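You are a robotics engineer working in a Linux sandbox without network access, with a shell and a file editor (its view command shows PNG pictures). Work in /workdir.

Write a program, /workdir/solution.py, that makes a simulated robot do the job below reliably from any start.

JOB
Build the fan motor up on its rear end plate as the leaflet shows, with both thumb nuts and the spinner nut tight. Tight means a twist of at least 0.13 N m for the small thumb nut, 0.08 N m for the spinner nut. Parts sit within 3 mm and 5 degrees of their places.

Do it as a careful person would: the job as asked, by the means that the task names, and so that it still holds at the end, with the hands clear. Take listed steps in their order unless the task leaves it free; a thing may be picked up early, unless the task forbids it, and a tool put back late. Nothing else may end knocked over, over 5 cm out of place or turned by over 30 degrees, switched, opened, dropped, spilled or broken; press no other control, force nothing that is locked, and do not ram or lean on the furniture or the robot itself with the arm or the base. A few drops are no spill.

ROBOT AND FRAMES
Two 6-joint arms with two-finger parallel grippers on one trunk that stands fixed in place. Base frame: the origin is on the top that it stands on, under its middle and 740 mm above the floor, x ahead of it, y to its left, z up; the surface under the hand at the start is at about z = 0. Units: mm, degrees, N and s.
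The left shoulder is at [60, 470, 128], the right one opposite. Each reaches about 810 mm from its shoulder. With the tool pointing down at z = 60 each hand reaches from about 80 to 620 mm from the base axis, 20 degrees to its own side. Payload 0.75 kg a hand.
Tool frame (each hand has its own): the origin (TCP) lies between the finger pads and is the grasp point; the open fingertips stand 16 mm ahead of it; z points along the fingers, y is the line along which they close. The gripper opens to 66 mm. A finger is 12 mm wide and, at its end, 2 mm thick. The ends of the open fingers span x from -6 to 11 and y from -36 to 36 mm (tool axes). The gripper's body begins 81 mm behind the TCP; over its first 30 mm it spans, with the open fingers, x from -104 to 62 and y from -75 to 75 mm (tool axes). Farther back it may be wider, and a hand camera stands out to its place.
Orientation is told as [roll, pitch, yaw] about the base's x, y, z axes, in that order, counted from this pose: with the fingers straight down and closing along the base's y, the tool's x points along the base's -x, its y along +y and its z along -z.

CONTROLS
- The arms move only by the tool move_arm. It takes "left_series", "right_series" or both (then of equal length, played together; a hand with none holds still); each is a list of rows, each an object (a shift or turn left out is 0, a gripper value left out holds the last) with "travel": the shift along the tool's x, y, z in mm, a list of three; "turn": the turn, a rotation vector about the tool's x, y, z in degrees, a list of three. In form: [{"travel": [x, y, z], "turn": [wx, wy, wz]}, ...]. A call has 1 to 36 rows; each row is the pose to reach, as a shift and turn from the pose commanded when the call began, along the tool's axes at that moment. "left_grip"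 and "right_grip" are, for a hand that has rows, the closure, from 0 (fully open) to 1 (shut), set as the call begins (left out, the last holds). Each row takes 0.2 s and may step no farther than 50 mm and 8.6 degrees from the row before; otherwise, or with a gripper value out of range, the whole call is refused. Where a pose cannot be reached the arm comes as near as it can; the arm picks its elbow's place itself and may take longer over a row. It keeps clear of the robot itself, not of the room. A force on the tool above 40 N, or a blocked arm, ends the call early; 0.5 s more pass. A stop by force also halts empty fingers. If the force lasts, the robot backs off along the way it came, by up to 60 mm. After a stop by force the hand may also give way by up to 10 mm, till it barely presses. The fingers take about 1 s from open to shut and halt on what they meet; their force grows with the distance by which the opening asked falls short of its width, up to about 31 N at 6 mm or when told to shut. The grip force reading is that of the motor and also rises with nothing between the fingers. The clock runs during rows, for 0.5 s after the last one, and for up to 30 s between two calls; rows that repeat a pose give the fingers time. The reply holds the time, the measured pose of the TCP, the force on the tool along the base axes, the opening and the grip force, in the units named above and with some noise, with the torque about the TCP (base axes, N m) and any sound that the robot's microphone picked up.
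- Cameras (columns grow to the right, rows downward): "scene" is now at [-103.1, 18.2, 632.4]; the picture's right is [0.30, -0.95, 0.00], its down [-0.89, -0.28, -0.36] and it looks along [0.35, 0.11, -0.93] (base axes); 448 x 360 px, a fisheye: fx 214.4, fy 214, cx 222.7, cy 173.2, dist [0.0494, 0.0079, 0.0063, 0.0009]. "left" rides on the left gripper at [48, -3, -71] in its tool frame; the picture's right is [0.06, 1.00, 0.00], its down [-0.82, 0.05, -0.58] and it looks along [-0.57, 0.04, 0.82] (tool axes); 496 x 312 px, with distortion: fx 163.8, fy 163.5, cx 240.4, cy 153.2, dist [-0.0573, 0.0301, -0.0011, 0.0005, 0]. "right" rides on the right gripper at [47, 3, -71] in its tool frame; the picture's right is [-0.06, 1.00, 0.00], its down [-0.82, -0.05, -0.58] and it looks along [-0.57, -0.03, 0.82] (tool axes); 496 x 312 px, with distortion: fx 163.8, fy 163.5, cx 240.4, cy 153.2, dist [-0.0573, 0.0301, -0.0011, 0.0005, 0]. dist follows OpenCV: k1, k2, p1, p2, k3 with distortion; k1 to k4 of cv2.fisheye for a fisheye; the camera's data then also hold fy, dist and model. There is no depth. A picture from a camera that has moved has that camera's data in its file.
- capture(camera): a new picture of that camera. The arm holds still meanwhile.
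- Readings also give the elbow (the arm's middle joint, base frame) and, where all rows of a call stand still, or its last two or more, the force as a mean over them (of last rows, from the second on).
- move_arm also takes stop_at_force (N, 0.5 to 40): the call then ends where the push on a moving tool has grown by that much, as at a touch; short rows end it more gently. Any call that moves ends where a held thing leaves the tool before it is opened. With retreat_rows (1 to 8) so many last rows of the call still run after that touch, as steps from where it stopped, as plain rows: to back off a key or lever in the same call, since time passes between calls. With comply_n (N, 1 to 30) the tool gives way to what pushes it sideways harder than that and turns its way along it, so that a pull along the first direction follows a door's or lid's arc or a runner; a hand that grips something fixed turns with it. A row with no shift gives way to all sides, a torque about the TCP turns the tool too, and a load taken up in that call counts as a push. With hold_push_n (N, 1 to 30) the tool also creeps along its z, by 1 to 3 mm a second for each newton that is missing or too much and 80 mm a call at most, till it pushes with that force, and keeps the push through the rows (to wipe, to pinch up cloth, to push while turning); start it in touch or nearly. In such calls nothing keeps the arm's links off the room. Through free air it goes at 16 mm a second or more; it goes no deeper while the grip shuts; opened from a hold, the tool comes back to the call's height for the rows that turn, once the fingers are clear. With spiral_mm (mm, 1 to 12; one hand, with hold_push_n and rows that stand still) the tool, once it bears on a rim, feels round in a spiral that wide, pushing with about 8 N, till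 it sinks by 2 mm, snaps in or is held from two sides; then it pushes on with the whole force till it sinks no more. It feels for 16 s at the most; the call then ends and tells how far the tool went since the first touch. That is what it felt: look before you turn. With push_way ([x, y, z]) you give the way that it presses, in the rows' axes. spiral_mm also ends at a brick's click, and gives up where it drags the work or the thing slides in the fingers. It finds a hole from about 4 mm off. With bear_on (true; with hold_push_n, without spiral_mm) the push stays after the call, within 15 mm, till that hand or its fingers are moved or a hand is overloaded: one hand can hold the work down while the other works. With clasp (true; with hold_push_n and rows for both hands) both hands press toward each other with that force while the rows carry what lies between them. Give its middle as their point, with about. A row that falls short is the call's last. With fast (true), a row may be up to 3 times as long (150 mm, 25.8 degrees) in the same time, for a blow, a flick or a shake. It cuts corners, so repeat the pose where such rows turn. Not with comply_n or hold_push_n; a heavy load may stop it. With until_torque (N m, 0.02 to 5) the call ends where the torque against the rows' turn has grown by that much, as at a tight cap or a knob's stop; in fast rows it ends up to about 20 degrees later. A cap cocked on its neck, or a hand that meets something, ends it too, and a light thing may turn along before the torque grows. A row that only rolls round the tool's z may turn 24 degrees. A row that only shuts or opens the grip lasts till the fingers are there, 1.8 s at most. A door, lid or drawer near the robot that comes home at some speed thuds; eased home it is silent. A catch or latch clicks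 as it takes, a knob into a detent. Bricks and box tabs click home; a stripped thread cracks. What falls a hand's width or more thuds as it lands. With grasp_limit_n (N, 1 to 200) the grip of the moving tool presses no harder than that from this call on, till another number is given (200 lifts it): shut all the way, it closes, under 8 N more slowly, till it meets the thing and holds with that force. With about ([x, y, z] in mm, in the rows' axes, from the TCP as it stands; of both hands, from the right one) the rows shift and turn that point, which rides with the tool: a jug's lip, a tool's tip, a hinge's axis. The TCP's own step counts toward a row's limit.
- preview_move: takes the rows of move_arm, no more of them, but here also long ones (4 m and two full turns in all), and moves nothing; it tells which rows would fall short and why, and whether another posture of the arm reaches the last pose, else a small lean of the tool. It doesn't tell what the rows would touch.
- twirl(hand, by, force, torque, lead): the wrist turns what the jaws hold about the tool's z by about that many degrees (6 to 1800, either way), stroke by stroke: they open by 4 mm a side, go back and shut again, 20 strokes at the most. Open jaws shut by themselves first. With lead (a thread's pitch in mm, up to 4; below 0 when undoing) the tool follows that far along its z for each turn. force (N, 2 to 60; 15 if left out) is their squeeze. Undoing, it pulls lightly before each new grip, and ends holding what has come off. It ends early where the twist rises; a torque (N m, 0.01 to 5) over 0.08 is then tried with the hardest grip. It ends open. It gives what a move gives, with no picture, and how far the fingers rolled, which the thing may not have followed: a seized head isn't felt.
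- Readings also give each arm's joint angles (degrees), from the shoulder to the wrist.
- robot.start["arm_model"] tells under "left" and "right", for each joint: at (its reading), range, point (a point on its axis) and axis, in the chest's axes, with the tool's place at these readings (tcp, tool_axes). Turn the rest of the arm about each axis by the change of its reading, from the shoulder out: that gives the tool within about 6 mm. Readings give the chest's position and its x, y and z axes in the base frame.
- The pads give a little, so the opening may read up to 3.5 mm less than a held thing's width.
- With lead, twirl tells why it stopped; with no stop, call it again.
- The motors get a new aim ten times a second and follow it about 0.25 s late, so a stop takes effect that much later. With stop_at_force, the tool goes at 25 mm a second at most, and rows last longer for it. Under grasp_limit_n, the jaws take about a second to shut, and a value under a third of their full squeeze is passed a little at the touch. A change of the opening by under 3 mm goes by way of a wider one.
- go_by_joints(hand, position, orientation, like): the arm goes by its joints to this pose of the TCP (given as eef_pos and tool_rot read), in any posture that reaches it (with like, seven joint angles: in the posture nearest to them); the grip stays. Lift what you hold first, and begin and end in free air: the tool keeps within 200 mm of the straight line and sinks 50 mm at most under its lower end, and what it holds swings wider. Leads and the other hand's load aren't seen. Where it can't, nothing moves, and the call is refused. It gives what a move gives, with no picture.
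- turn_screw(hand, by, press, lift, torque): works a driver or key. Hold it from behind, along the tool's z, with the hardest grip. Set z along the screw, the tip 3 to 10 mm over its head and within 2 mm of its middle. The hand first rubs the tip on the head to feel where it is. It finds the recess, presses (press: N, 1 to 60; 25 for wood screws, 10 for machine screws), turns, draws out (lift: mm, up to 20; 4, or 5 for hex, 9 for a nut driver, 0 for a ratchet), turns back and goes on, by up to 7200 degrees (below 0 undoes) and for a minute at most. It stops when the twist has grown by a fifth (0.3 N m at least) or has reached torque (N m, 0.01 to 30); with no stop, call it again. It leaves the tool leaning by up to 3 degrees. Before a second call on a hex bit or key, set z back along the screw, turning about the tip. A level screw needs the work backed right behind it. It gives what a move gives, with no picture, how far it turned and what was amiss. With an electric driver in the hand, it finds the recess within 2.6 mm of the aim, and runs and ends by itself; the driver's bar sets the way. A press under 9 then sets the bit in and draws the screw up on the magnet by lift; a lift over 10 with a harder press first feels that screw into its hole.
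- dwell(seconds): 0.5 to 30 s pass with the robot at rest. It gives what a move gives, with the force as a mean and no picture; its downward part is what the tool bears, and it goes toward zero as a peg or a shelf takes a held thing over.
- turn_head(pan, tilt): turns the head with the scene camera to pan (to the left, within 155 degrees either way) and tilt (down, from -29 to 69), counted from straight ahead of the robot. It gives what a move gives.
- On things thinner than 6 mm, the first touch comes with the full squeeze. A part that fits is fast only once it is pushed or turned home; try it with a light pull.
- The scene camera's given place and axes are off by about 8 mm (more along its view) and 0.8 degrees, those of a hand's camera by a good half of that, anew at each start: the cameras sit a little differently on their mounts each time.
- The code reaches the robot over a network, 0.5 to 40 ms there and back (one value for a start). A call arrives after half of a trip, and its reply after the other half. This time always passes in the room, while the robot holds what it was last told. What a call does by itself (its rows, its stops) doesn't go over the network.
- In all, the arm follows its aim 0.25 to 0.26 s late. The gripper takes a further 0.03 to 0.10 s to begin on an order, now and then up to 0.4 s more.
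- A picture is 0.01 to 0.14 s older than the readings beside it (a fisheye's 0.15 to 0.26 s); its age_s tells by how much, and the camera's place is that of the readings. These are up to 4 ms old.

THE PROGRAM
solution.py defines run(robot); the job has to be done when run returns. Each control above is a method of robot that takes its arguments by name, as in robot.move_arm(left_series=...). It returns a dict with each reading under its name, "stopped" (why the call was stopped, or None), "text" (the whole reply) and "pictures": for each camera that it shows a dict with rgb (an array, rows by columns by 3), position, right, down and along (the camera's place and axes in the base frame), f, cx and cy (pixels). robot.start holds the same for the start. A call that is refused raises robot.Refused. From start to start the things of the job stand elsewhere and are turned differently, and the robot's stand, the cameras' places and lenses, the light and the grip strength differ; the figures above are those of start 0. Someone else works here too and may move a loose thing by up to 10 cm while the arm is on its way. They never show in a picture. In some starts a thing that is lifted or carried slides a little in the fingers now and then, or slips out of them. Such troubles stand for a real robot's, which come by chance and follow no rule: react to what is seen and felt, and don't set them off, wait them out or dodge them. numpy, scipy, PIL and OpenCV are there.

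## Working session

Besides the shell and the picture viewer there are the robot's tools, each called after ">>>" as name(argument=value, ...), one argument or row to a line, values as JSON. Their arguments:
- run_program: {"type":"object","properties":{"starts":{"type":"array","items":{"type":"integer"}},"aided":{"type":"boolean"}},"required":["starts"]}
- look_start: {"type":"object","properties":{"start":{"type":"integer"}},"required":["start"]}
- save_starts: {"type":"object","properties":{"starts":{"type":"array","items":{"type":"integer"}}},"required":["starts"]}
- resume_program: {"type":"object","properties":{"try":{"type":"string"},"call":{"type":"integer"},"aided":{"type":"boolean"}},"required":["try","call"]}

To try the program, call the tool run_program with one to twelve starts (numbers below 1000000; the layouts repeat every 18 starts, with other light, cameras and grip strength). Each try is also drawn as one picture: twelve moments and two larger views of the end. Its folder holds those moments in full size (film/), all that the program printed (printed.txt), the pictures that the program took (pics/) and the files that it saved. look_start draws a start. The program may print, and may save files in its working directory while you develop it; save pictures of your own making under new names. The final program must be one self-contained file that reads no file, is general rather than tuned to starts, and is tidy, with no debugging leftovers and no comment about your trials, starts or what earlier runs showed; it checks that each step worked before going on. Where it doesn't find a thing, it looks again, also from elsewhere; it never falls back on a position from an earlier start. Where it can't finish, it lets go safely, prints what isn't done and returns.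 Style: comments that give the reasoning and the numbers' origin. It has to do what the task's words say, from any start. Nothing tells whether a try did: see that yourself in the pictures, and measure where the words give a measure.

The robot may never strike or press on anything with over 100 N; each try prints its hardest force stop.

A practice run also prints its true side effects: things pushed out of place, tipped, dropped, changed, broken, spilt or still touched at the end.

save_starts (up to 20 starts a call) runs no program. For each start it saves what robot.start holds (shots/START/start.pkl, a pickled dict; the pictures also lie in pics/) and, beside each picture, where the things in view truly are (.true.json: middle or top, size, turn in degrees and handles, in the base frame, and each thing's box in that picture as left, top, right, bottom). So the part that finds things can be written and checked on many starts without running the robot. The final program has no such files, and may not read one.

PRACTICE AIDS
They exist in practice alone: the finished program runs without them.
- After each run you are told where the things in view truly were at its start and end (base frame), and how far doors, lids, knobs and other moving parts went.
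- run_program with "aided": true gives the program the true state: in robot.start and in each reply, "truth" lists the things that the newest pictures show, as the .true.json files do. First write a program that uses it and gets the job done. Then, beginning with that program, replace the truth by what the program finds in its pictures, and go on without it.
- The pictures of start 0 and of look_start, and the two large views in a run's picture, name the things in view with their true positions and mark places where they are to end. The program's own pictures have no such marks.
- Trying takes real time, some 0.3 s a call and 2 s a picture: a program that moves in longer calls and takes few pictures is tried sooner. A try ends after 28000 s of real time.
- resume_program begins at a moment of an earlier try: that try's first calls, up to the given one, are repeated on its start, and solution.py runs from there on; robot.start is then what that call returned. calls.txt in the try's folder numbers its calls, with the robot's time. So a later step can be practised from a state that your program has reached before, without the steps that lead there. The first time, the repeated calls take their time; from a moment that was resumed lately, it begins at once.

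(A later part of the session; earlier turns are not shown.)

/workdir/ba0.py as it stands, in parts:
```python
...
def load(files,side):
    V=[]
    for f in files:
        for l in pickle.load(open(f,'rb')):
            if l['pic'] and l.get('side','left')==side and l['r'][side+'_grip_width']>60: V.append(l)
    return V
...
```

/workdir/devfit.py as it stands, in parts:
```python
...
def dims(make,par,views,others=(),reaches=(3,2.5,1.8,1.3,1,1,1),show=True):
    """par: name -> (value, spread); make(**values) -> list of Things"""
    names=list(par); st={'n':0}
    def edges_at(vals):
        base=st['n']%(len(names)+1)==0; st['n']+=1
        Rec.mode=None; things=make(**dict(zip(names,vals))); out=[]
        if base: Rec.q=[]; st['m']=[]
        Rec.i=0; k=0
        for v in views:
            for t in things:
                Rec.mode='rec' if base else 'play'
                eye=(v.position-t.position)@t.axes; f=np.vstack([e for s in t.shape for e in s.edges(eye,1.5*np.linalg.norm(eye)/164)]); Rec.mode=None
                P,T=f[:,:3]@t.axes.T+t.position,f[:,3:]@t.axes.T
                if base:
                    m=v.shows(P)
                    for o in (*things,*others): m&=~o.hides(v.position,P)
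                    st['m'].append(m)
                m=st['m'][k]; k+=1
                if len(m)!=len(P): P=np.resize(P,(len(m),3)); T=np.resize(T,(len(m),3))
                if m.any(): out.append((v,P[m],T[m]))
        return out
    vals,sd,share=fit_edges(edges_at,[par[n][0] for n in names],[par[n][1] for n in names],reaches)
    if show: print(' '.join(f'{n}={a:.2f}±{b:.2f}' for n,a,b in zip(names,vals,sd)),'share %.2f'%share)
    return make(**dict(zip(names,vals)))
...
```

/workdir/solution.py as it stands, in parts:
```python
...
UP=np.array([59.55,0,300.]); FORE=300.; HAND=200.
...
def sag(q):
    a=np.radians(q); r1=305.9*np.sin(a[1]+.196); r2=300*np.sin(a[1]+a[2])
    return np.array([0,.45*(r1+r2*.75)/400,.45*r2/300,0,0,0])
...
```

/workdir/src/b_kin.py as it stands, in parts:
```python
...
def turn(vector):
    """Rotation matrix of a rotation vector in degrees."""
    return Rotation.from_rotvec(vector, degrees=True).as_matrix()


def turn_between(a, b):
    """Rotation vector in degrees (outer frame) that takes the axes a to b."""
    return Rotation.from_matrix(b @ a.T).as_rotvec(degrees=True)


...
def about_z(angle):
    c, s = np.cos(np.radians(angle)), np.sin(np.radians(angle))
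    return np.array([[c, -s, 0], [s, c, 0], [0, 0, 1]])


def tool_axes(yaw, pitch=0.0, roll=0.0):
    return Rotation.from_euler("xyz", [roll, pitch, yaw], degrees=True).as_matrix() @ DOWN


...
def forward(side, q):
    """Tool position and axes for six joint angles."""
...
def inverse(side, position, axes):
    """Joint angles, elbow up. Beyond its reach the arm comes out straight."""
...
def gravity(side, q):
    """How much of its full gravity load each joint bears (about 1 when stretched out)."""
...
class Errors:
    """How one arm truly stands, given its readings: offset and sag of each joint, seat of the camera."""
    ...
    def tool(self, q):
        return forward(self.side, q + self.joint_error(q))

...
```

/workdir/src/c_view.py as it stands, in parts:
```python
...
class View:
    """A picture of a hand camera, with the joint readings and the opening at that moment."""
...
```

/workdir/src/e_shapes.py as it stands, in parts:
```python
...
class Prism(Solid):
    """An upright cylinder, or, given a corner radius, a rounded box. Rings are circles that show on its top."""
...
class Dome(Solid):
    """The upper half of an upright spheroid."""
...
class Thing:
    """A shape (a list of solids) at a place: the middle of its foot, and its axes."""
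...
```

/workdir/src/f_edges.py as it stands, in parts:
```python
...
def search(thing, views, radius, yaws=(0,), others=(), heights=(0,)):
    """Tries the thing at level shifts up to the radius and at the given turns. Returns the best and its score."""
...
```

View /workdir/v/a.png

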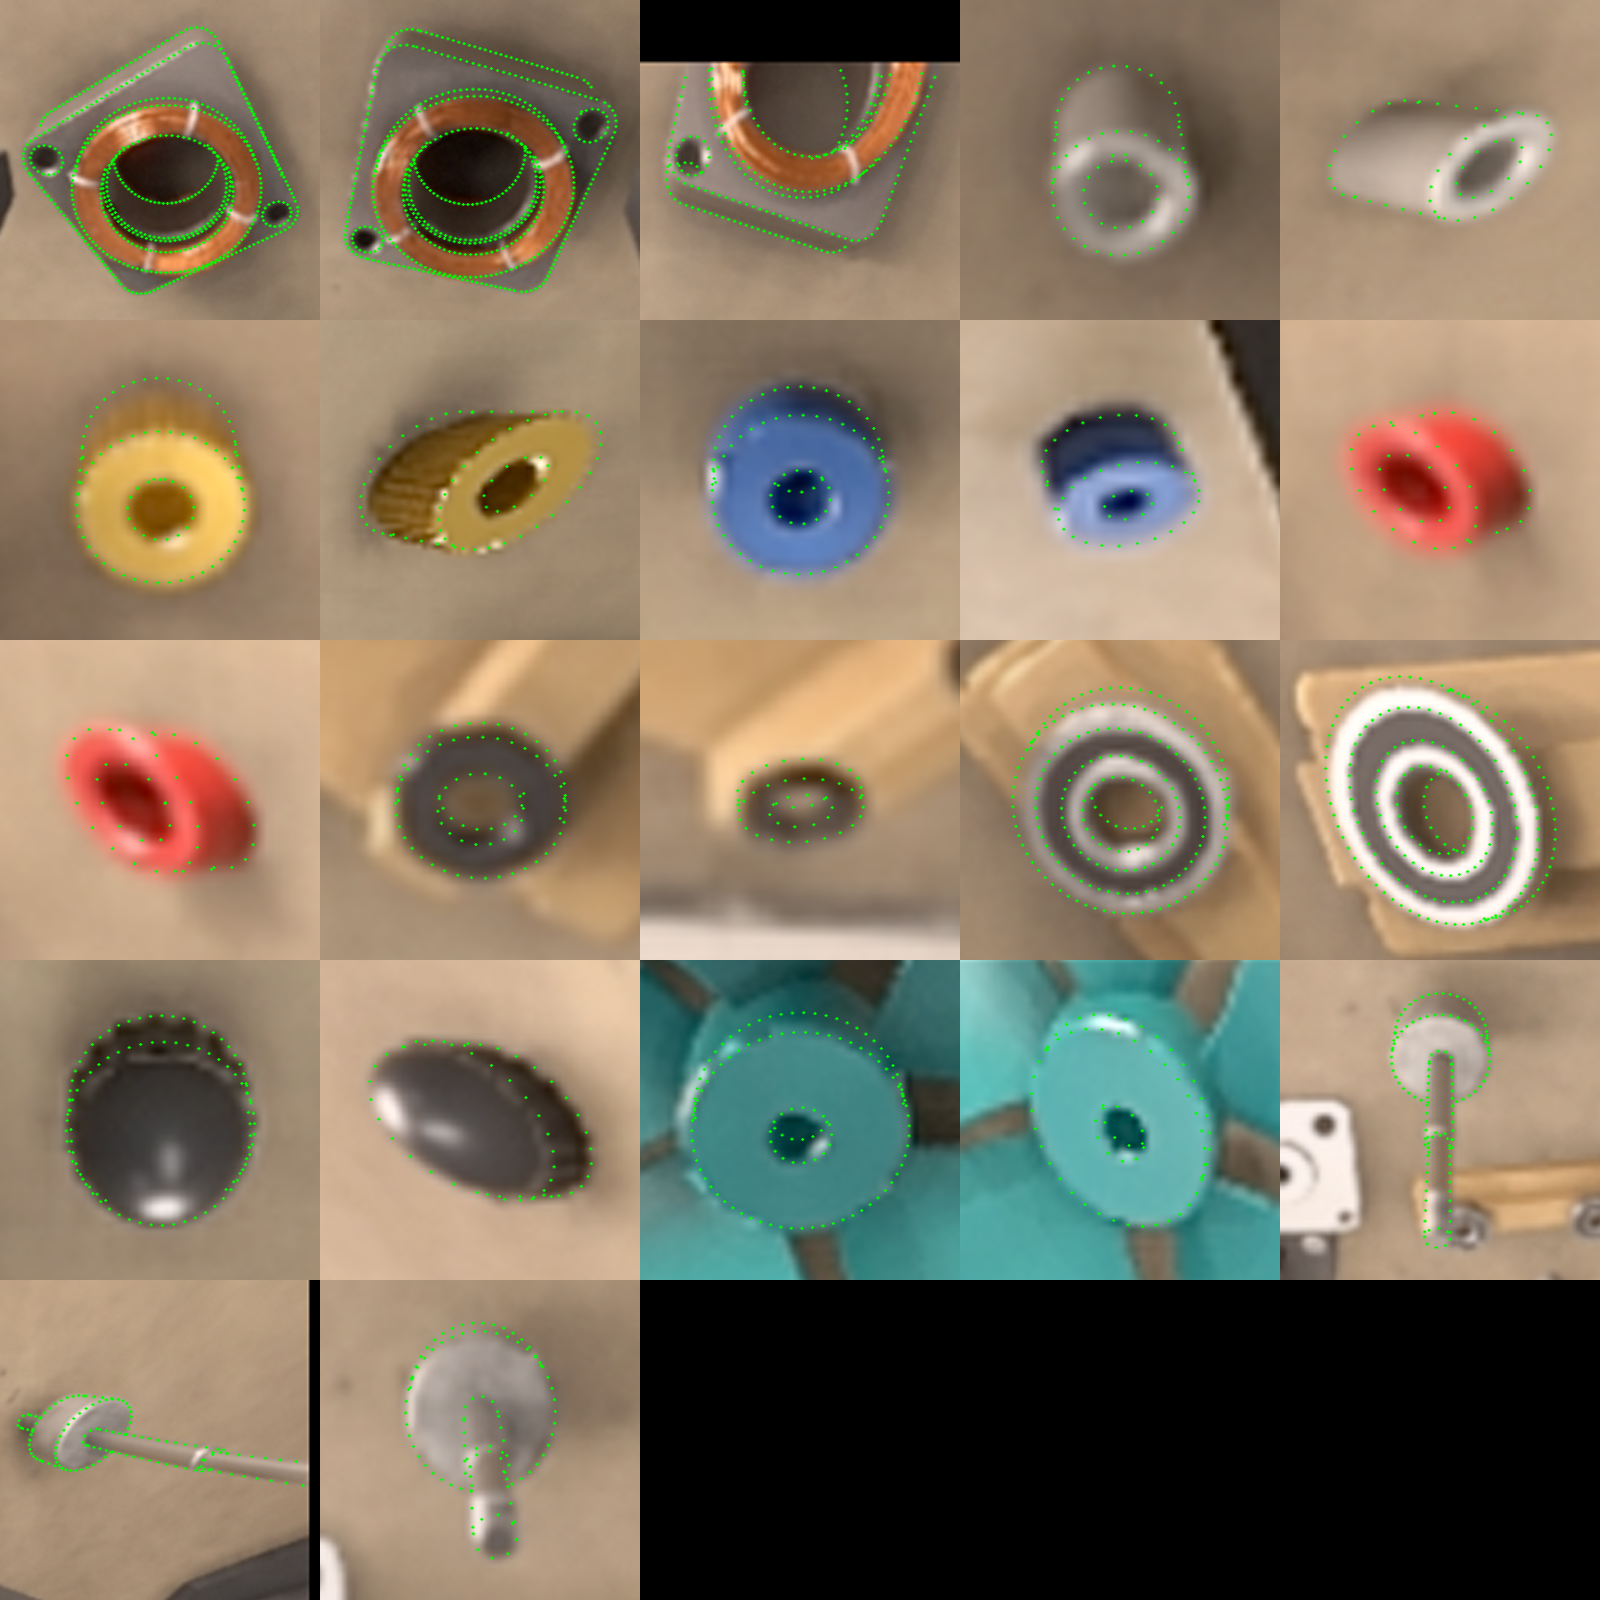

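```bash
cd /workdir
python -c "
from tools import *
s=start(1); m=s['arm_model']['left']; print(m if not isinstance(m,dict) else {k:v for k,v in m.items()})
"
cat > src/g_parts.py <<'E'


# --------------------------------------------------------------------- parts
# Sizes are measured from pictures of the parts. Each shape stands on z = 0, but for the fixture,
# whose z = 0 is the top of the rear end plate.

STUDS = [(22.75, -22.75), (-22.75, 22.75)]
VENTS = [(19.05, 19.05, 9.7), (-19.05, -19.05, 9.7)]
PLATE_LEVEL = 30.0          # the rear end plate above the table
STUD_TOP = 70.0


def ring(width, height, bore, rings=()):
    return [Prism(width, 0, height, holes=[(0, 0, bore)], rings=rings)]


SHAPES = {
    "fixture": [Prism(58, -4, 0, corner=6.4, holes=VENTS + [(0, 0, 9.3)]),
                Prism(25.3, 0, 2.6, holes=[(0, 0, 21.2)]),
                Prism(73.4, -PLATE_LEVEL, -18.2, corner=4, length=111.7)]
    + [Prism(5, 0, STUD_TOP, at=stud) for stud in STUDS]
    + [Prism(8, -18.2, -18.1, at=(x, y)) for x in (-28.9, 28.9) for y in (-49, 49)],
    "bearing": ring(22, 7, 8, rings=(17.6, 12.2)),
    "sleeve": ring(11.9, 16, 6.4),
    "stator": [Prism(58, 8, 28, corner=6.6, holes=[(*stud, 8) for stud in STUDS] + [(0, 0, 32.3)]),
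               Prism(49, 28, 34.5, holes=[(0, 0, 34.4)]), Prism(49, 0, 8, holes=[(0, 0, 34.4)])],
    "rotor": [Prism(7, 0, 26), Prism(30, 26, 45), Prism(7, 45, 91.5), Prism(5.3, 91.5, 127)],
    "spacer": ring(13.8, 12.5, 7.8),
    "plate": [Prism(58, 3, 7, corner=6.4, holes=[(*stud, 6.2) for stud in STUDS] + VENTS + [(0, 0, 9.6)]),
              Prism(25.4, 7, 9, holes=[(0, 0, 9.6)])],
    "washer": ring(14.4, 2.3, 7),
    "nut": ring(16.5, 14, 6.5),
    "collar": ring(17.8, 8.3, 6.2),
    "impeller": ring(28, 21.5, 7.5),
    "spinner": [Prism(23.4, 0, 10), Dome(22.3, 10, 23.3)],
}
E
cat > src/h_arm.py <<'E'


# ---------------------------------------------------------------------- arms

TIP = np.array([3.3, 0.0, 15.1])        # the middle between the fingertips, in the tool frame
FULL_OPENING = 66.0
# Friction holds each joint back by about this much (degrees) on its way.
SLACK = np.array([0.27, 0.55, 0.45, 0.3, 0.12, 0.27])


class Trouble(Exception):
    """A step did not work."""


class Arm:
    """Moves one arm by the true pose of its fingertips, making up for friction and sag."""

    def __init__(self, robot, side):
        self.robot, self.side, self.errors = robot, side, Errors(side)
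        self.lead = np.zeros(6)         # how far each joint's command is ahead of the joint
        self.read(robot.start)

    def read(self, reply):
        roll, pitch, yaw = reply[self.side + "_tool_rot"]
        self.q = inverse(self.side, np.array(reply[self.side + "_eef_pos"]), tool_axes(yaw, pitch, roll))
        position, self.axes = self.errors.tool(self.q)
        self.tip = position + self.axes @ TIP
        self.opening = reply[self.side + "_grip_width"]
        self.reply = reply
        return reply

    def joints(self, tip, axes):
        return self.errors.joints(tip - axes @ TIP, axes)

    def reaches(self, tip, axes):
        """Whether the pose can be had with the elbow still bent and the wrist clear of its stops."""
        q = self.joints(tip, axes)
        return 24 < q[2] < 168 and abs(q[3]) < 80 and 15 < q[4] < 122 and abs(q[5]) < 165

    def command(self, q, lead):
        """The commanded pose that leaves the joints at q; the shoulder and elbow sag by half a degree."""
        return forward(self.side, q + lead - np.array([0, 0.45, 0.45, 0, 0, 0]) * gravity(self.side, q))

    def rows(self, poses):
        start, start_axes = self.command(self.q, self.lead)
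        return [{"travel": ((position - start) @ start_axes).tolist(),
                 "turn": (turn_between(start_axes, axes) @ start_axes).tolist()} for position, axes in poses]

    def send(self, rows, opening=None, **options):
        options[self.side + "_series"] = rows
        if opening is not None:
            options[self.side + "_grip"] = float(np.clip(1 - opening / FULL_OPENING, 0, 1))
        return self.read(self.robot.move_arm(**options))

    def follow(self, path, **options):
        """Goes through a list of joint angles, each joint's command leading by its friction."""
        for first in range(0, len(path), 36):
            lead, last, poses = self.lead, self.q, []
            for q in path[first:first + 36]:
                lead, last = np.where(abs(q - last) > 0.03, np.sign(q - last) * SLACK, lead), q
                poses.append(self.command(q, lead))
            self.send(self.rows(poses), **options)
            self.lead = lead
            if self.reply["stopped"]:
                self.lead = np.zeros(6)
                break
        return self.reply

    def path(self, poses, step=35.0):
        """Joint angles along straight lines through the poses (tip, axes), a row apart."""
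        path, tip, axes = [], self.tip, self.axes
        for next_tip, next_axes in poses:
            turning = turn_between(axes, next_axes)
            if abs(turning[2]) > 60:
                # The wrist has stops, so a wide turn goes the way that its joint can.
                rolled = (self.joints(next_tip, next_axes) - self.joints(tip, axes))[5] * SIGN[self.side]
                if rolled * turning[2] < 0:
                    turning = turning * (1 - 360 / np.linalg.norm(turning))
            count = int(max(1, np.ceil(np.linalg.norm(next_tip - tip) / step), np.ceil(np.linalg.norm(turning) / 6.5)))
            path += [self.joints(tip + (next_tip - tip) * i / count, turn(turning * i / count) @ axes)
                     for i in range(1, count + 1)]
            tip, axes = next_tip, next_axes
        return path

    def go(self, *poses, step=35.0, rest=1, **options):
        path = self.path(poses, step)
        return self.follow(path + path[-1:] * rest, **options)

    def rest(self, rows=2, **options):
        return self.send([{"travel": [0, 0, 0]}] * rows, **options)

    def settle(self, tip, axes, tolerance=0.5, tries=4, rise=10.0, pace=4):
        """Comes down onto a pose, again and again if need be.

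        Joints that stick cannot be nudged, but the same approach ends the same way each time. So each
        try backs off, and returns with the last try's error taken off the command."""
        goal = self.joints(tip, axes)
        above = self.joints(tip + rise * UP, axes)
        way = np.where([0, 1, 1, 0, 1, 0], np.sign(goal - above), 1)
        # Joints that the descent does not move are backed off by enough to take up their slack.
        above = goal - way * np.maximum(abs(goal - above), [0.3, 0.5, 0.5, 1.0, 0.5, 1.0])
        for _ in range(tries):
            poses = [self.command(above, -way * SLACK)] * 2
            poses += [self.command(goal + (above - goal) * left, way * SLACK) for left in np.linspace(1, 0, pace + 1)[1:]]
            self.send(self.rows(poses + poses[-1:]))
            self.lead = way * SLACK
            off = self.tip - tip
            if np.hypot(off[0], off[1]) < tolerance and abs(off[2]) < 1.5 * tolerance:
                break
        return off

    def look(self):
        picture = self.robot.capture(camera=self.side)["pictures"][self.side]
        return View(picture, self.errors, self.q, self.opening)
E
cat > mk.py <<'E'
import sys,glob
# usage: mk.py extra.py ...  -> solution.py = src/* + extras
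s=''.join(open(f).read() for f in sorted(glob.glob('/workdir/src/*.py')))
for f in sys.argv[1:]: s+='\n\n'+open(f).read()
open('/workdir/solution.py','w').write(s); compile(s,'solution.py','exec')
E
cat > exp/common.py <<'E'
import pickle, time
np.set_printoptions(precision=2,suppress=True,linewidth=200)
ERR1={'left':[-0.912,0.31,-0.07,0.52,2.44,4.09,0.02,-0.38,-0.09,-0.13,-1.42,0.99,4.88,-0.04,-0.51,-0.06],'right':[0.01,-1.04,0.48,1.96,-1.94,2.56,0.35,0.23,0.06,0.67,1.07,-0.62,-0.45,0.25,0.35,0.04]}
LOG=[]
def shot(a,tag):
    v=a.look(); LOG.append((tag,v)); return v
def dump():
    pickle.dump([(t,dict(rgb=v.rgb,f=v.matrix[0,0],fy=v.matrix[1,1],cx=v.matrix[0,2],cy=v.matrix[1,2],dist=v.dist),v.side,v.q,v.opening) if isinstance(v,View) else (t,v) for t,v in LOG],open('log.pkl','wb'))
def arms1(robot):
    L,R=Arm(robot,'left'),Arm(robot,'right')
    for a in (L,R): a.errors.values=np.array(ERR1[a.side]); a.read(robot.start)
    return L,R
def P(*a): return np.array(a,float)
def say(a,tag):
    r=a.reply; s=a.side
    print(tag,'tip',a.tip,'rot',turn_between(tool_axes(round(np.degrees(np.arctan2(-a.axes[0,1],a.axes[1,1])))),a.axes)[:2],'F',r[s+'_force'],'w',a.opening,r[s+'_grip_force'],'t',r['time'],r['stopped'] or '')
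E
python - <<'E'
import pickle,re
E=pickle.load(open('/workdir/exp/err1.pkl','rb')); s=open('/workdir/exp/common.py').read()
s=re.sub(r'ERR1=.*',"ERR1="+repr({k:[round(float(x),4) for x in v] for k,v in E.items()}),s); open('/workdir/exp/common.py','w').write(s)
E
cat > exp/t.py <<'E'
def run(robot):
    L,R=arms1(robot); R.go((P(300,-300,250),tool_axes(0))); rng=np.random.default_rng(0)
    for pace,rise in ((2,10),(4,10),(8,10),(4,5)):
        print('pace',pace,rise)
        for k in range(3):
            t=P(310,83,150)+rng.uniform(-1,1,3)*25; A=tool_axes(rng.uniform(-45,60)); L.go((t+P(0,0,40),A)); L.go((t,A)); e=[L.tip-t]
            for i in range(4): e.append(L.settle(t,A,0,1,rise,pace))
            rot=turn_between(A,L.axes)
            L.go((t-P(0,0,6),A),step=1.5); e.append(L.tip-t)
            print(' '.join(str(x.round(1)) for x in e),rot)
E
python mk.py exp/common.py exp/t.py
```

```text
{'at': [19.85, -10.86, 0.0, 97.15, -0.07, 94.68, 19.66], 'range': [[-175.0, 175.0], [-104.0, 70.0], [0.0, 0.0], [2.0, 178.0], [-175.0, 175.0], [-105.0, 126.0], [-175.0, 175.0]], 'point': [[60.0, 470.0, -48.0], [60.0, 470.0, 0.0], [60.0, 470.0, 0.0], [61.9, 469.3, 305.9], [249.6, 401.5, 318.8], [343.4, 367.7, 325.3], [341.8, 368.4, 220.5]], 'axis': [[0.0, 0.0, -1.0], [0.3396, 0.9406, 0.0], [0.0, 0.0, 0.0], [0.3396, 0.9406, 0.0], [-0.9386, 0.3389, -0.0646], [0.3395, 0.9406, 0.0012], [0.0156, -0.007, 0.9999]], 'slides': [False, False, False, False, False, False, False], 'tcp': [340.4, 369.0, 125.6], 'tool_axes': [[-0.9999, 0.0025, 0.0148], [0.0026, 1.0, 0.0069], [-0.0148, 0.0069, -0.9999]]}
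```

>>> run_program(
  starts=[1],
)

```text
start 1: the program ran to its end; ended at 156 s after 85 calls; force stops 0; side effects: none; picture: runs/007_start1/film.png
truly, at the start (base frame, mm): motor bearing middle [256.0, 190.0, 21.0], turned -78.0 degrees; motor bearing middle [246.0, 243.0, 21.0], turned -78.0 degrees; stud sleeve middle [293.0, -113.0, 8.0], turned 32.0 degrees; stud sleeve middle [303.0, 238.0, 8.0], turned -110.0 degrees; stud sleeve middle [171.0, -12.0, 8.0], turned 135.0 degrees; stud sleeve middle [403.0, 63.0, 8.0], turned -2.0 degrees; wound stator middle [233.0, 408.0, 18.0], turned 82.0 degrees; motor rotor middle [172.0, 173.0, 64.0], turned -126.0 degrees; shaft spacer middle [460.0, 46.0, 7.0], turned 66.0 degrees; front end plate middle [244.0, 116.0, 9.0], turned -172.0 degrees; fibre washer middle [449.0, 275.0, 18.0], turned -118.0 degrees; fibre washer middle [418.0, 292.0, 18.0], turned -118.0 degrees; drive collar middle [182.0, -146.0, 5.0], turned 83.0 degrees; fan impeller middle [392.0, -91.0, 11.0], turned 106.0 degrees; small thumb nut middle [236.0, 23.0, 7.0], turned 53.0 degrees; small thumb nut middle [218.0, -117.0, 7.0], turned -163.0 degrees
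truly, at the end (base frame, mm): motor bearing middle [256.0, 190.0, 21.0], turned -78.0 degrees; motor bearing middle [246.0, 243.0, 21.0], turned -78.0 degrees; stud sleeve middle [293.0, -113.0, 8.0], turned 32.0 degrees; stud sleeve middle [303.0, 238.0, 8.0], turned -110.0 degrees; stud sleeve middle [171.0, -12.0, 8.0], turned 135.0 degrees; stud sleeve middle [403.0, 63.0, 8.0], turned -2.0 degrees; wound stator middle [233.0, 408.0, 18.0], turned 82.0 degrees; motor rotor middle [172.0, 173.0, 64.0], turned -126.0 degrees; shaft spacer middle [460.0, 46.0, 7.0], turned 66.0 degrees; front end plate middle [244.0, 116.0, 9.0], turned -172.0 degrees; fibre washer middle [449.0, 275.0, 18.0], turned -118.0 degrees; fibre washer middle [418.0, 292.0, 18.0], turned -118.0 degrees; drive collar middle [182.0, -146.0, 5.0], turned 83.0 degrees; fan impeller middle [392.0, -91.0, 11.0], turned 106.0 degrees; small thumb nut middle [236.0, 23.0, 7.0], turned 53.0 degrees; small thumb nut middle [218.0, -117.0, 7.0], turned -163.0 degrees
pace 2 10
[-1.  -0.3 -1.4] [0.1 0.2 2.4] [-0.4  0.2  0.9] [-0.7  1.1 -0.8] [ 1.4 -0.7  0.3] [-0.9 -0.7 -8.2] [0.1  0.13 0.03]
[-0.8  0.  -0. ] [-0.1 -1.3  1.2] [0.5 2.3 0.6] [ 0.7 -0.7 -0.2] [ 1.4 -0.9 -0.1] [ 0.7  1.4 -8.2] [-0.    0.2  -0.07]
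[ 0.7 -0.2 -0.3] [-1.  -0.1  0.7] [ 0.7 -0.1  1.2] [-0.5  0.9 -2.9] [-0.5 -0.4  0.1] [ 0.6 -0.6 -4.6] [-0.15  0.08 -0.05]
pace 4 10
[ 1.4  1.4 -2.2] [-0.6 -2.1 -1.3] [-0.4  0.5  0.1] [-0.7 -0.4 -0.5] [ 0.8 -0.3  3. ] [-0.6  0.6 -8.7] [-0.14 -0.15  0.33]
[1.7 1.  2.5] [-1.4 -1.2  0.7] [ 0.6 -0.7 -3.2] [-0.2 -0.3  1.4] [0.3 0.3 0.7] [-0.4  0.7 -6.3] [-0.37 -0.09  0.14]
[ 2.1  1.3 -1.5] [-0.6  0.5  3.1] [ 0.4 -0.1  0.2] [-1.1 -2.  -1.3] [ 1.1  1.  -3.7] [-0.8  0.2 -3.7] [ 0.37 -0.26  0.07]
pace 8 10
[-0.   2.4 -2.9] [-1.3 -0.9  1.5] [ 0.4 -0.7  1.1] [ 0.5  1.1 -1.3] [-0.8 -0.9 -0.2] [ 0.3  0.2 -5.3] [-0.26  0.11  0.22]
[2.9 1.9 2.5] [-3.1 -0.9 -1.2] [-0.8 -0.6  0.2] [1.1 1.  0.4] [-1.2 -0.4 -2.7] [ 1.6  0.1 -4.9] [0.35 0.81 0.08]
[1.  0.5 2.4] [-0.5 -0.1 -2. ] [ 0.2 -0.3 -0.1] [0.5 1.1 1.1] [ 0.2 -0.3  0.5] [-1.6 -0.3 -6.6] [ 0.03 -0.04 -0.03]
pace 4 5
[ 2.3 -0.3 -2.8] [-2.  -0.7  1.6] [ 0.4  1.1 -0.2] [-0.1  0.1  0.3] [-0.1 -1.  -1.3] [-0.   0.7 -6.5] [0.09 0.31 0.04]
[3.1 0.2 1.2] [-2.3 -1.9 -0.3] [ 0.2  0.4 -0.1] [-0.4 -0.7  0. ] [ 0.1  0.8 -1.6] [ 0.9  0.2 -4.6] [ 0.24 -0.34  0.14]
[ 0.2 -0.2  0.4] [0.  0.9 2.2] [-0.4 -0.   0. ] [-0.2 -0.7 -1.4] [0.4 0.9 1.1] [-0.1 -0.5 -5.6] [ 0.06 -0.09 -0.06]
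```

```bash
cd /workdir; cat > exp/t.py <<'E'
def wiggle(a,t,A,amp,n,per,end=0.):
    g=a.joints(t,A); am=np.linspace(amp,end,n)
    poses=[a.command(g,(-1)**i*m*SLACK) for i,m in enumerate(am) for _ in range(per)]+[a.command(g,0*SLACK)]
    a.send(a.rows(poses)); a.lead=0*SLACK; return a.tip-t
def run(robot):
    L,R=arms1(robot); R.go((P(300,-300,250),tool_axes(0))); rng=np.random.default_rng(0); out=[]
    for amp,n,per,end in ((3,12,1,0),(4,24,1,0.5),(2.2,8,2,.5),(2.2,16,2,.5),(2,8,3,.7)):
        print('amp',amp,n,per,end); E=[]
        for k in range(3):
            t=P(310,83,150)+rng.uniform(-1,1,3)*25; A=tool_axes(rng.uniform(-45,60)); L.go((t+P(0,0,40),A)); L.go((t,A)); e=[L.tip-t]
            for i in range(4): e.append(wiggle(L,t,A,amp,n,per,end)); E.append(L.q-L.joints(t,A))
            print(' '.join(str(x.round(1)) for x in e),L.reply['left_force'])
        print(np.reshape(E,(3,4,6))[:,1:].reshape(-1,6).std(0))
E
python mk.py exp/common.py exp/t.py
```

```text
(no output)
```

>>> run_program(
  starts=[1],
)

```text
start 1: the program crashed; ended at 54 s after 22 calls; force stops 0; side effects: none; picture: runs/008_start1/film.png
truly, at the start (base frame, mm): motor bearing middle [256.0, 190.0, 21.0], turned -78.0 degrees; motor bearing middle [246.0, 243.0, 21.0], turned -78.0 degrees; stud sleeve middle [293.0, -113.0, 8.0], turned 32.0 degrees; stud sleeve middle [303.0, 238.0, 8.0], turned -110.0 degrees; stud sleeve middle [171.0, -12.0, 8.0], turned 135.0 degrees; stud sleeve middle [403.0, 63.0, 8.0], turned -2.0 degrees; wound stator middle [233.0, 408.0, 18.0], turned 82.0 degrees; motor rotor middle [172.0, 173.0, 64.0], turned -126.0 degrees; shaft spacer middle [460.0, 46.0, 7.0], turned 66.0 degrees; front end plate middle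 [244.0, 116.0, 9.0], turned -172.0 degrees; fibre washer middle [449.0, 275.0, 18.0], turned -118.0 degrees; fibre washer middle [418.0, 292.0, 18.0], turned -118.0 degrees; drive collar middle [182.0, -146.0, 5.0], turned 83.0 degrees; fan impeller middle [392.0, -91.0, 11.0], turned 106.0 degrees; small thumb nut middle [236.0, 23.0, 7.0], turned 53.0 degrees; small thumb nut middle [218.0, -117.0, 7.0], turned -163.0 degrees
truly, at the end (base frame, mm): motor bearing middle [256.0, 190.0, 21.0], turned -78.0 degrees; motor bearing middle [246.0, 243.0, 21.0], turned -78.0 degrees; stud sleeve middle [293.0, -113.0, 8.0], turned 32.0 degrees; stud sleeve middle [303.0, 238.0, 8.0], turned -110.0 degrees; stud sleeve middle [171.0, -12.0, 8.0], turned 135.0 degrees; stud sleeve middle [403.0, 63.0, 8.0], turned -2.0 degrees; wound stator middle [233.0, 408.0, 18.0], turned 82.0 degrees; motor rotor middle [172.0, 173.0, 64.0], turned -126.0 degrees; shaft spacer middle [460.0, 46.0, 7.0], turned 66.0 degrees; front end plate middle [244.0, 116.0, 9.0], turned -172.0 degrees; fibre washer middle [449.0, 275.0, 18.0], turned -118.0 degrees; fibre washer middle [418.0, 292.0, 18.0], turned -118.0 degrees; drive collar middle [182.0, -146.0, 5.0], turned 83.0 degrees; fan impeller middle [392.0, -91.0, 11.0], turned 106.0 degrees; small thumb nut middle [236.0, 23.0, 7.0], turned 53.0 degrees; small thumb nut middle [218.0, -117.0, 7.0], turned -163.0 degrees
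amp 3 12 1 0
[-1.2  0.4 -2.9] [0.4 2.  1.6] [-0.7 -1.7  2. ] [ 1.8 -0.5 -0. ] [-0.5  1.1 -1.3] [0.9, -1.7, -0.7]
[3.2 0.8 2.3] [-4.7  0.2 -1.6] [ 0.1 -1.3 -0.5] [0.7 1.4 2.9] [ 1.  -2.  -0.2] [2.3, -2.5, 1.1]
[-2.6 -0.8 -1. ] [ 2.2 -0.5  1. ] [ 0.8  1.5 -1.6] [-0.6  1.5  0.5] [ 0.2 -1.6  1.8] [1.5, -1.5, 0.4]
[0.13 0.21 0.2  0.05 0.15 0.14]
amp 4 24 1 0.5
Traceback (most recent call last):
  File "solution.py", line 693, in run
    for i in range(4): e.append(wiggle(L,t,A,amp,n,per,end)); E.append(L.q-L.joints(t,A))
                                ~~~~~~^^^^^^^^^^^^^^^^^^^^^
  File "solution.py", line 686, in wiggle
    a.send(a.rows(poses)); a.lead=0*SLACK; return a.tip-t
    ~~~~~~^^^^^^^^^^^^^^^
  File "solution.py", line 601, in send
    return self.read(self.robot.move_arm(**options))
                     ~~~~~~~~~~~~~~~~~~~^^^^^^^^^^^
Refused: row 2 steps farther than a row can; nothing moved
```

```bash
cd /workdir; cat > exp/t.py <<'E'
def wiggle(a,amp,n,per,end=0.):
    g=a.q; am=np.linspace(amp,end,n); a.lead=0*SLACK
    poses=[a.command(g,(-1)**i*m*SLACK*[1,1,-1,1,1,1]) for i,m in enumerate(am) for _ in range(per)]+[a.command(g,0*SLACK)]
    a.send(a.rows(poses)); return a.q
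def run(robot):
    L,R=arms1(robot); R.go((P(300,-300,250),tool_axes(0))); rng=np.random.default_rng(0); out=[]
    for amp,n,per,end in ((2.5,12,1,0),(2.5,30,1,0.5),(2.2,8,2,.5),(2.2,16,2,.5),(2,8,3,.7),(1.8,8,4,.7)):
        E=[];T=[]
        for k in range(2):
            t=P(310,83,170)+rng.uniform(-1,1,3)*25; A=tool_axes(rng.uniform(-45,60)); L.go((t+P(0,0,40),A)); L.go((t,A)); e=[];tt=[]
            for i in range(4): e.append(wiggle(L,amp,n,per,end)); tt.append(L.tip)
            E+=list(e-np.mean(e,0)); T+=list(tt-np.mean(tt,0))
        print('amp',amp,n,per,end,np.std(E,0)*1.15,np.std(T,0)*1.15)
    # repeatability of a plain descent with the same command
    for rows in (2,5,12):
        E=[];T=[]
        for i in range(6):
            L.send([{'travel':[5,5,-15],'turn':[1,1,1]}]*2+[{'travel':[5*f,5*f,-15*f],'turn':[f,f,f]} for f in np.linspace(1,0,rows+1)[1:]]+[{'travel':[0,0,0]}]); E.append(L.q); T.append(L.tip)
        print('descent',rows,np.std(E,0),np.std(T,0))
    # fine ramp
    for d in ([0,0,.25],[.25,0,0],[0,.25,0]):
        T=[];t0=L.tip
        for i in range(36): L.send([{'travel':d}]); T.append(L.tip-t0)
        print(np.array(T).T.round(1))
E
python mk.py exp/common.py exp/t.py
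```

```text
(no output)
```

>>> run_program(
  starts=[1],
)

```text
start 1: the program ran to its end; ended at 430 s after 199 calls; force stops 0; side effects: none; picture: runs/009_start1/film.png
truly, at the start (base frame, mm): motor bearing middle [256.0, 190.0, 21.0], turned -78.0 degrees; motor bearing middle [246.0, 243.0, 21.0], turned -78.0 degrees; stud sleeve middle [293.0, -113.0, 8.0], turned 32.0 degrees; stud sleeve middle [303.0, 238.0, 8.0], turned -110.0 degrees; stud sleeve middle [171.0, -12.0, 8.0], turned 135.0 degrees; stud sleeve middle [403.0, 63.0, 8.0], turned -2.0 degrees; wound stator middle [233.0, 408.0, 18.0], turned 82.0 degrees; motor rotor middle [172.0, 173.0, 64.0], turned -126.0 degrees; shaft spacer middle [460.0, 46.0, 7.0], turned 66.0 degrees; front end plate middle [244.0, 116.0, 9.0], turned -172.0 degrees; fibre washer middle [449.0, 275.0, 18.0], turned -118.0 degrees; fibre washer middle [418.0, 292.0, 18.0], turned -118.0 degrees; drive collar middle [182.0, -146.0, 5.0], turned 83.0 degrees; fan impeller middle [392.0, -91.0, 11.0], turned 106.0 degrees; small thumb nut middle [236.0, 23.0, 7.0], turned 53.0 degrees; small thumb nut middle [218.0, -117.0, 7.0], turned -163.0 degrees
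truly, at the end (base frame, mm): motor bearing middle [256.0, 190.0, 21.0], turned -78.0 degrees; motor bearing middle [246.0, 243.0, 21.0], turned -78.0 degrees; stud sleeve middle [293.0, -113.0, 8.0], turned 32.0 degrees; stud sleeve middle [303.0, 238.0, 8.0], turned -110.0 degrees; stud sleeve middle [171.0, -12.0, 8.0], turned 135.0 degrees; stud sleeve middle [403.0, 63.0, 8.0], turned -2.0 degrees; wound stator middle [233.0, 408.0, 18.0], turned 82.0 degrees; motor rotor middle [172.0, 173.0, 64.0], turned -126.0 degrees; shaft spacer middle [460.0, 46.0, 7.0], turned 66.0 degrees; front end plate middle [244.0, 116.0, 9.0], turned -172.0 degrees; fibre washer middle [449.0, 275.0, 18.0], turned -118.0 degrees; fibre washer middle [418.0, 292.0, 18.0], turned -118.0 degrees; drive collar middle [182.0, -146.0, 5.0], turned 83.0 degrees; fan impeller middle [392.0, -91.0, 11.0], turned 106.0 degrees; small thumb nut middle [236.0, 23.0, 7.0], turned 53.0 degrees; small thumb nut middle [218.0, -117.0, 7.0], turned -163.0 degrees
amp 2.5 12 1 0 [0.06 0.06 0.19 0.04 0.23 0.06] [0.35 0.65 1.17]
amp 2.5 30 1 0.5 [0.03 0.12 0.17 0.04 0.11 0.06] [0.43 0.43 0.53]
amp 2.2 8 2 0.5 [0.05 0.04 0.21 0.04 0.27 0.1 ] [0.63 0.58 1.23]
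amp 2.2 16 2 0.5 [0.05 0.14 0.27 0.06 0.16 0.16] [0.85 0.79 1.12]
amp 2 8 3 0.7 [0.11 0.16 0.35 0.09 0.29 0.16] [0.64 1.13 1.37]
amp 1.8 8 4 0.7 [0.06 0.08 0.2  0.12 0.18 0.09] [0.28 0.51 1.25]
descent 2 [0.02 0.15 0.06 0.09 0.25 0.16] [0.59 0.5  0.88]
descent 5 [0.02 0.07 0.09 0.17 0.12 0.18] [0.49 0.6  0.6 ]
descent 12 [0.01 0.07 0.08 0.17 0.13 0.17] [0.54 0.6  0.65]
[[ 0.1  0.1 -0.   0.1  0.2  0.2  0.2  0.3  1.1  1.1  1.1  1.1  1.1  1.1  1.2  1.3  1.1  1.2  1.7  1.8  1.8  1.8  1.7  1.7  1.3  1.3  1.3  1.3  1.3  1.3  1.6  1.6  1.9  1.8  1.7  1.7]
 [ 0.  -0.1 -0.2 -0.3 -0.5 -0.6 -0.6 -0.6 -1.4 -1.5 -1.5 -1.5 -1.5 -1.5 -1.7 -1.7 -1.7 -1.7 -2.7 -2.7 -2.7 -2.7 -2.6 -2.5 -1.9 -1.9 -1.8 -1.9 -1.9 -1.8 -1.9 -1.9 -2.2 -2.2 -2.2 -2.1]
 [-0.1 -0.1 -0.7 -0.7 -0.9 -1.  -1.  -1.  -1.2 -1.6 -1.7 -1.8 -1.8 -1.9 -2.  -2.1 -3.1 -3.1 -3.3 -3.4 -3.5 -3.6 -3.7 -3.8 -5.  -5.2 -5.3 -5.3 -5.4 -5.5 -5.6 -5.7 -6.1 -6.3 -6.4 -6.6]]
[[-0.  -0.   0.1 -0.  -0.  -0.1 -0.1 -0.3 -0.4 -0.5 -0.3 -0.5 -0.6 -1.1 -1.1 -1.2 -1.4 -1.6 -1.7 -1.8 -2.6 -2.7 -2.7 -2.8 -2.8 -3.1 -3.2 -3.3 -3.8 -3.8 -4.  -4.3 -4.3 -4.7 -4.8 -4.9]
 [ 0.   0.1 -0.1 -0.1  0.   0.   0.1  0.3  0.3  0.3  0.   0.2  0.3  0.8  0.8  0.8  0.8  0.2  0.2  0.2 -0.  -0.  -0.  -0.  -0.  -0.2 -0.2 -0.2 -0.  -0.   0.  -0.1 -0.1 -0.4 -0.4 -0.7]
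 [-0.1 -0.2 -0.7 -0.8 -1.  -1.1 -1.2 -0.8 -0.9 -1.  -1.  -1.9 -2.  -2.7 -2.8 -2.8 -2.8 -3.  -3.1 -3.2 -3.  -3.  -3.1 -3.1 -3.1 -3.1 -3.2 -3.2 -3.9 -3.9 -4.  -4.  -4.  -4.  -4.1 -4. ]]
[[-0.1 -0.2 -0.2 -0.3 -0.4 -0.4 -0.5 -0.5 -1.2 -1.3 -1.3 -1.7 -1.9 -2.  -2.1 -2.1 -2.2 -2.2 -2.2 -2.3 -2.8 -2.8 -2.8 -2.9 -3.1 -3.1 -3.1 -3.4 -3.4 -3.4 -3.4 -3.5 -3.5 -3.5 -4.1 -4.1]
 [-0.5 -0.4 -0.4 -0.4 -0.4 -0.3 -0.1 -0.   0.7  0.7  0.7  1.4  1.5  1.6  1.6  1.6  1.9  2.   2.   2.   2.6  2.6  2.7  2.8  3.2  3.3  3.4  3.4  3.5  3.5  3.6  3.6  3.7  3.8  4.8  4.9]
 [-0.  -0.1 -0.1 -0.2 -0.2 -0.2 -0.4 -0.4 -1.7 -1.7 -1.7 -2.7 -3.  -3.  -3.  -2.9 -4.1 -4.1 -4.  -4.  -4.7 -4.7 -4.7 -4.6 -5.7 -5.2 -5.2 -5.  -4.9 -4.9 -4.9 -4.8 -4.8 -4.8 -4.6 -4.6]]
```

```bash
cd /workdir; python - <<'E'
s=open('src/h_arm.py').read()
i=s.index('    def follow'); j=s.index('    def path')
s=s[:i]+'''    def follow(self, path, **options):
        """Goes through a list of joint angles, each joint's command leading by its friction."""
        for first in range(0, len(path), 36):
            lead, start, last, poses = self.lead, self.q, self.q, []
            for q in path[first:first + 36]:
                lead, last = np.where(abs(q - last) > 0.03, np.sign(q - last) * SLACK, lead), q
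                poses.append(self.command(q, lead))
            self.send(self.rows(poses), **options)
            if self.reply["stopped"]:
                self.lead = np.zeros(6)
                break
            # Where a joint stops is partly chance, so only half of its miss is put down to the command.
            blame = np.where(abs(last - start) > 0.3, 0.5, 0)
            self.lead = np.clip(lead - (1 - blame) * (self.q - last), -2 * SLACK, 2 * SLACK)
        return self.reply

'''+s[j:]
i=s.index('    def settle'); j=s.index('    def look')
s=s[:i]+'''    def settle(self, tip, axes, tolerance=0.7, tries=5, rise=7.0):
        """Comes down onto a pose. Joints that stick cannot be nudged, so a miss means a new approach."""
        goal = self.joints(tip, axes)
        above = self.joints(tip + rise * UP, axes)
        way = np.where([0, 1, 1, 0, 1, 0], np.sign(goal - above), 1)
        # Joints that the descent does not move are backed off by enough to take up their slack.
        above = goal - way * np.maximum(abs(goal - above), [0.2, 0.4, 0.4, 0.6, 0.4, 0.8])
        for attempt in range(tries):
            poses = [self.command(above, -way * SLACK)] * 2
            poses += [self.command(goal + (above - goal) * left, way * SLACK) for left in (0.75, 0.5, 0.25, 0, 0)]
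            self.send(self.rows(poses))
            self.lead = way * SLACK - (self.q - goal) * (0.5 if attempt else 0.3)
            off = self.tip - tip
            if np.hypot(off[0], off[1]) < tolerance and abs(off[2]) < 2 * tolerance:
                break
        return off

'''+s[j:]
open('src/h_arm.py','w').write(s)
E
cat >> exp/common.py <<'E'
FIX1=Thing(SHAPES['fixture'],(308.43,83.15,30.8),about_z(0.95))
def height(kind): return max(getattr(s,'top',23.3) for s in SHAPES[kind])
def world(a,h): return Thing(h.shape,a.tip+a.axes@h.position,a.axes@h.axes)
def inhand(a,t): return Thing(t.shape,(t.position-a.tip)@a.axes,a.axes.T@t.axes)
def check(a,h,tag='held',others=()):
    v=shot(a,tag); t,sh=fit(world(a,h),[v],[2,.7,.7,1,3,3],frame=a.axes,others=others); h2=inhand(a,t); LOG.append(('fit',(t.position,t.axes)))
    print(tag,'in hand',h2.position,'moved',h2.position-h.position,'tilt',turn_between(h.axes,h2.axes),'share %.2f'%sh); return h2
def pick(a,kind,p,yaw,gz,width,force=200,pyaw=0,high=175,margin=16):
    A=tool_axes(yaw); p=P(*p); H=height(kind); t=Thing(SHAPES[kind],p,about_z(pyaw))
    a.go((P(*a.tip[:2],max(high,a.tip[2])),a.axes),(P(*p[:2],high),A),(p+P(0,0,H+20),A),opening=min(66,width+30),rest=3)
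    v=shot(a,'before '+kind); t,sc=search(t,[v],8); t,sh=fit(t,[v],[2,2,.3,0,0,3]); print(kind,t.position,t.yaw(),'score %.2f share %.2f'%(sc,sh))
    off=a.settle(t.at(z=H+3),A); a.go((t.at(z=gz),A),step=5,opening=min(66,width+margin)); print('off',off,a.tip-t.at(z=gz))
    a.rest(1,opening=0,grasp_limit_n=force); say(a,'shut'); h=inhand(a,t); h.position[1]=0
    a.go((a.tip+P(0,0,25),A),step=8,rest=2); say(a,'lifted')
    return check(a,h)
def put(a,h,p,A): return p-A@h.position
def watch(R):
    R.go((P(300,-200,200),tool_axes(90)),(P(308,-50,110),tool_axes(90,-50)),rest=3)
E
cat > exp/t.py <<'E'
def run(robot):
    L,R=arms1(robot); watch(R)
    try:
        h=pick(L,'sleeve',(300,241,1),0,9,12); A=tool_axes(0)
        top=FIX1.at(*STUDS[0],STUD_TOP)
        L.go((P(*L.tip[:2],150),A),(put(L,h,top+P(0,0,30),A),A)); shot(R,'side')
        for d in (0,1,2,3):
          for mode in ('push',):
            L.settle(put(L,h,top+P(0,d,5),A),A); print('\nd',d,'foot',world(L,h).position-top); shot(L,'above'); shot(R,'side')
            L.rest(8,hold_push_n=3); say(L,mode); print('foot',world(L,h).position-top); shot(R,'side'); check(L,h)
            if d>=2:
                L.rest(8,hold_push_n=6,spiral_mm=4); say(L,'spiral'); print(L.reply['text'][-420:]); print('foot',world(L,h).position-top); check(L,h)
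            L.lead=0*SLACK; L.go((P(*L.tip[:2],125),A),step=10); h=check(L,h)
    finally: dump()
E
python mk.py exp/common.py exp/t.py
```

```text
(no output)
```

>>> run_program(
  starts=[1],
)

```text
start 1: the program ran to its end; ended at 102 s after 61 calls; force stops 0; side effects: fm sleeve1 is still touched; picture: runs/010_start1/film.png
truly, at the start (base frame, mm): motor bearing middle [256.0, 190.0, 21.0], turned -78.0 degrees; motor bearing middle [246.0, 243.0, 21.0], turned -78.0 degrees; stud sleeve middle [293.0, -113.0, 8.0], turned 32.0 degrees; stud sleeve middle [303.0, 238.0, 8.0], turned -110.0 degrees; stud sleeve middle [171.0, -12.0, 8.0], turned 135.0 degrees; stud sleeve middle [403.0, 63.0, 8.0], turned -2.0 degrees; wound stator middle [233.0, 408.0, 18.0], turned 82.0 degrees; motor rotor middle [172.0, 173.0, 64.0], turned -126.0 degrees; shaft spacer middle [460.0, 46.0, 7.0], turned 66.0 degrees; front end plate middle [244.0, 116.0, 9.0], turned -172.0 degrees; fibre washer middle [449.0, 275.0, 18.0], turned -118.0 degrees; fibre washer middle [418.0, 292.0, 18.0], turned -118.0 degrees; drive collar middle [182.0, -146.0, 5.0], turned 83.0 degrees; fan impeller middle [392.0, -91.0, 11.0], turned 106.0 degrees; small thumb nut middle [236.0, 23.0, 7.0], turned 53.0 degrees; small thumb nut middle [218.0, -117.0, 7.0], turned -163.0 degrees
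truly, at the end (base frame, mm): motor bearing middle [256.0, 190.0, 21.0], turned -78.0 degrees; motor bearing middle [246.0, 243.0, 21.0], turned -78.0 degrees; stud sleeve middle [293.0, -113.0, 8.0], turned 32.0 degrees; stud sleeve middle [333.0, 56.0, 120.0], turned -112.0 degrees; stud sleeve middle [171.0, -12.0, 8.0], turned 135.0 degrees; stud sleeve middle [403.0, 63.0, 8.0], turned -2.0 degrees; wound stator middle [233.0, 408.0, 18.0], turned 82.0 degrees; motor rotor middle [172.0, 173.0, 64.0], turned -126.0 degrees; shaft spacer middle [460.0, 46.0, 7.0], turned 66.0 degrees; front end plate middle [244.0, 116.0, 9.0], turned -172.0 degrees; fibre washer middle [449.0, 275.0, 18.0], turned -118.0 degrees; fibre washer middle [418.0, 292.0, 18.0], turned -118.0 degrees; fan impeller middle [392.0, -91.0, 11.0], turned 106.0 degrees; small thumb nut middle [236.0, 23.0, 7.0], turned 53.0 degrees; spinner nut middle [113.0, -5.0, 12.0], turned -34.0 degrees; rotor block middle [275.0, -45.0, 13.0], turned -90.0 degrees
.13] share 0.73
held in hand [-1.01  0.37 10.7 ] moved [-0.43 -0.25  0.9 ] tilt [ 0.33  0.36 -0.07] share 0.61

d 1 foot [0.04 1.07 4.4 ]
push tip [330.79  60.59 102.02] rot [-0.3  -0.05] F [0.2, -0.1, 2.4] w 10.7 30.8 t 41.6 
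foot [ 0.26  0.12 -9.48]
held in hand [-1.46  0.36 11.32] moved [-0.45 -0.01  0.62] tilt [ 0.17 -0.42 -0.03] share 0.80
held in hand [-1.62  0.33 11.4 ] moved [-0.62 -0.03  0.7 ] tilt [ 0.35 -0.77 -0.04] share 0.67

d 2 foot [-0.1   1.82  4.69]
push tip [330.92  60.56 102.6 ] rot [-0.41 -0.15] F [1.3, -1.0, 2.3] w 10.7 31.4 t 55.0 
foot [ 1.02  0.03 -9.6 ]
held in hand [-1.72  0.33 11.82] moved [-0.09 -0.    0.42] tilt [ 0.05  0.49 -0.  ] share 0.80
spiral tip [331.17  60.97  39.57] rot [-2.07 -0.24] F [2.0, -11.9, 6.2] w 10.7 30.8 t 76.0 
: [0.0, 0.03, 0.0]
right_grip_width: 65.9
right_grip_force: 0.2
right_joint angles: [46.3, 10.3, 0.0, 114.1, 63.9, 36.8, -95.9]
right_elbow: [142.3, -388.1, 408.8]
left joints allow a turn about the tool's z of: [220.0, -120.0]
the left tool went since the first touch: [0.1, 1.3, -0.2]
chest position: [0.0, 0.1, 128.1]
chest axes: [[1.0, 0.0, 0.0001], [0.0, 1.0, 0.0], [-0.0001, 0.0, 1.0]]
head pan, tilt: [13.7, 52.8]
foot [  1.29   0.08 -72.63]
held in hand [-1.73  0.34 11.48] moved [-0.11  0.    0.08] tilt [-0.28  0.32  0.05] share 0.55
held in hand [-1.99  0.3  11.48] moved [-0.36 -0.04  0.08] tilt [ 0.37 -0.96  0.  ] share 0.77

d 3 foot [0.78 3.52 5.41]
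push tip [330.47  63.74 108.04] rot [-0.12 -0.15] F [-0.1, -0.5, 8.2] w 10.7 30.7 t 90.5 
foot [ 0.93  3.22 -4.23]
held in hand [-2.21  0.4  11.87] moved [-0.22  0.1   0.4 ] tilt [-0.06 -0.2  -0.01] share 0.72
spiral tip [331.24  60.06  39.62] rot [-0.09 -0.28] F [0.7, -0.5, 1.9] w 10.7 30.5 t 99.5 stopped in row 8 (left hand): it sank and bears again, or is held from two sides; the commanded pose is now the measured one
 -95.9]
right_elbow: [142.3, -388.1, 408.8]
left joints allow a turn about the tool's z of: [220.0, -120.0]
the left tool went since the first touch: [0.8, -4.0, -68.0]
chest position: [0.0, 0.1, 128.1]
chest axes: [[1.0, 0.0, 0.0], [0.0, 1.0, 0.0], [0.0, 0.0, 1.0]]
head pan, tilt: [13.7, 52.8]
stopped in row 8 (left hand): it sank and bears again, or is held from two sides; the commanded pose is now the measured one
foot [  1.73  -0.44 -72.65]
held in hand [-1.69  0.27 11.78] moved [ 0.29 -0.02  0.31] tilt [-0.28  2.26  0.12] share 0.47
held in hand [-1.86  0.48 11.67] moved [0.12 0.19 0.2 ] tilt [ 0.28  1.2  -0.01] share 0.56
```

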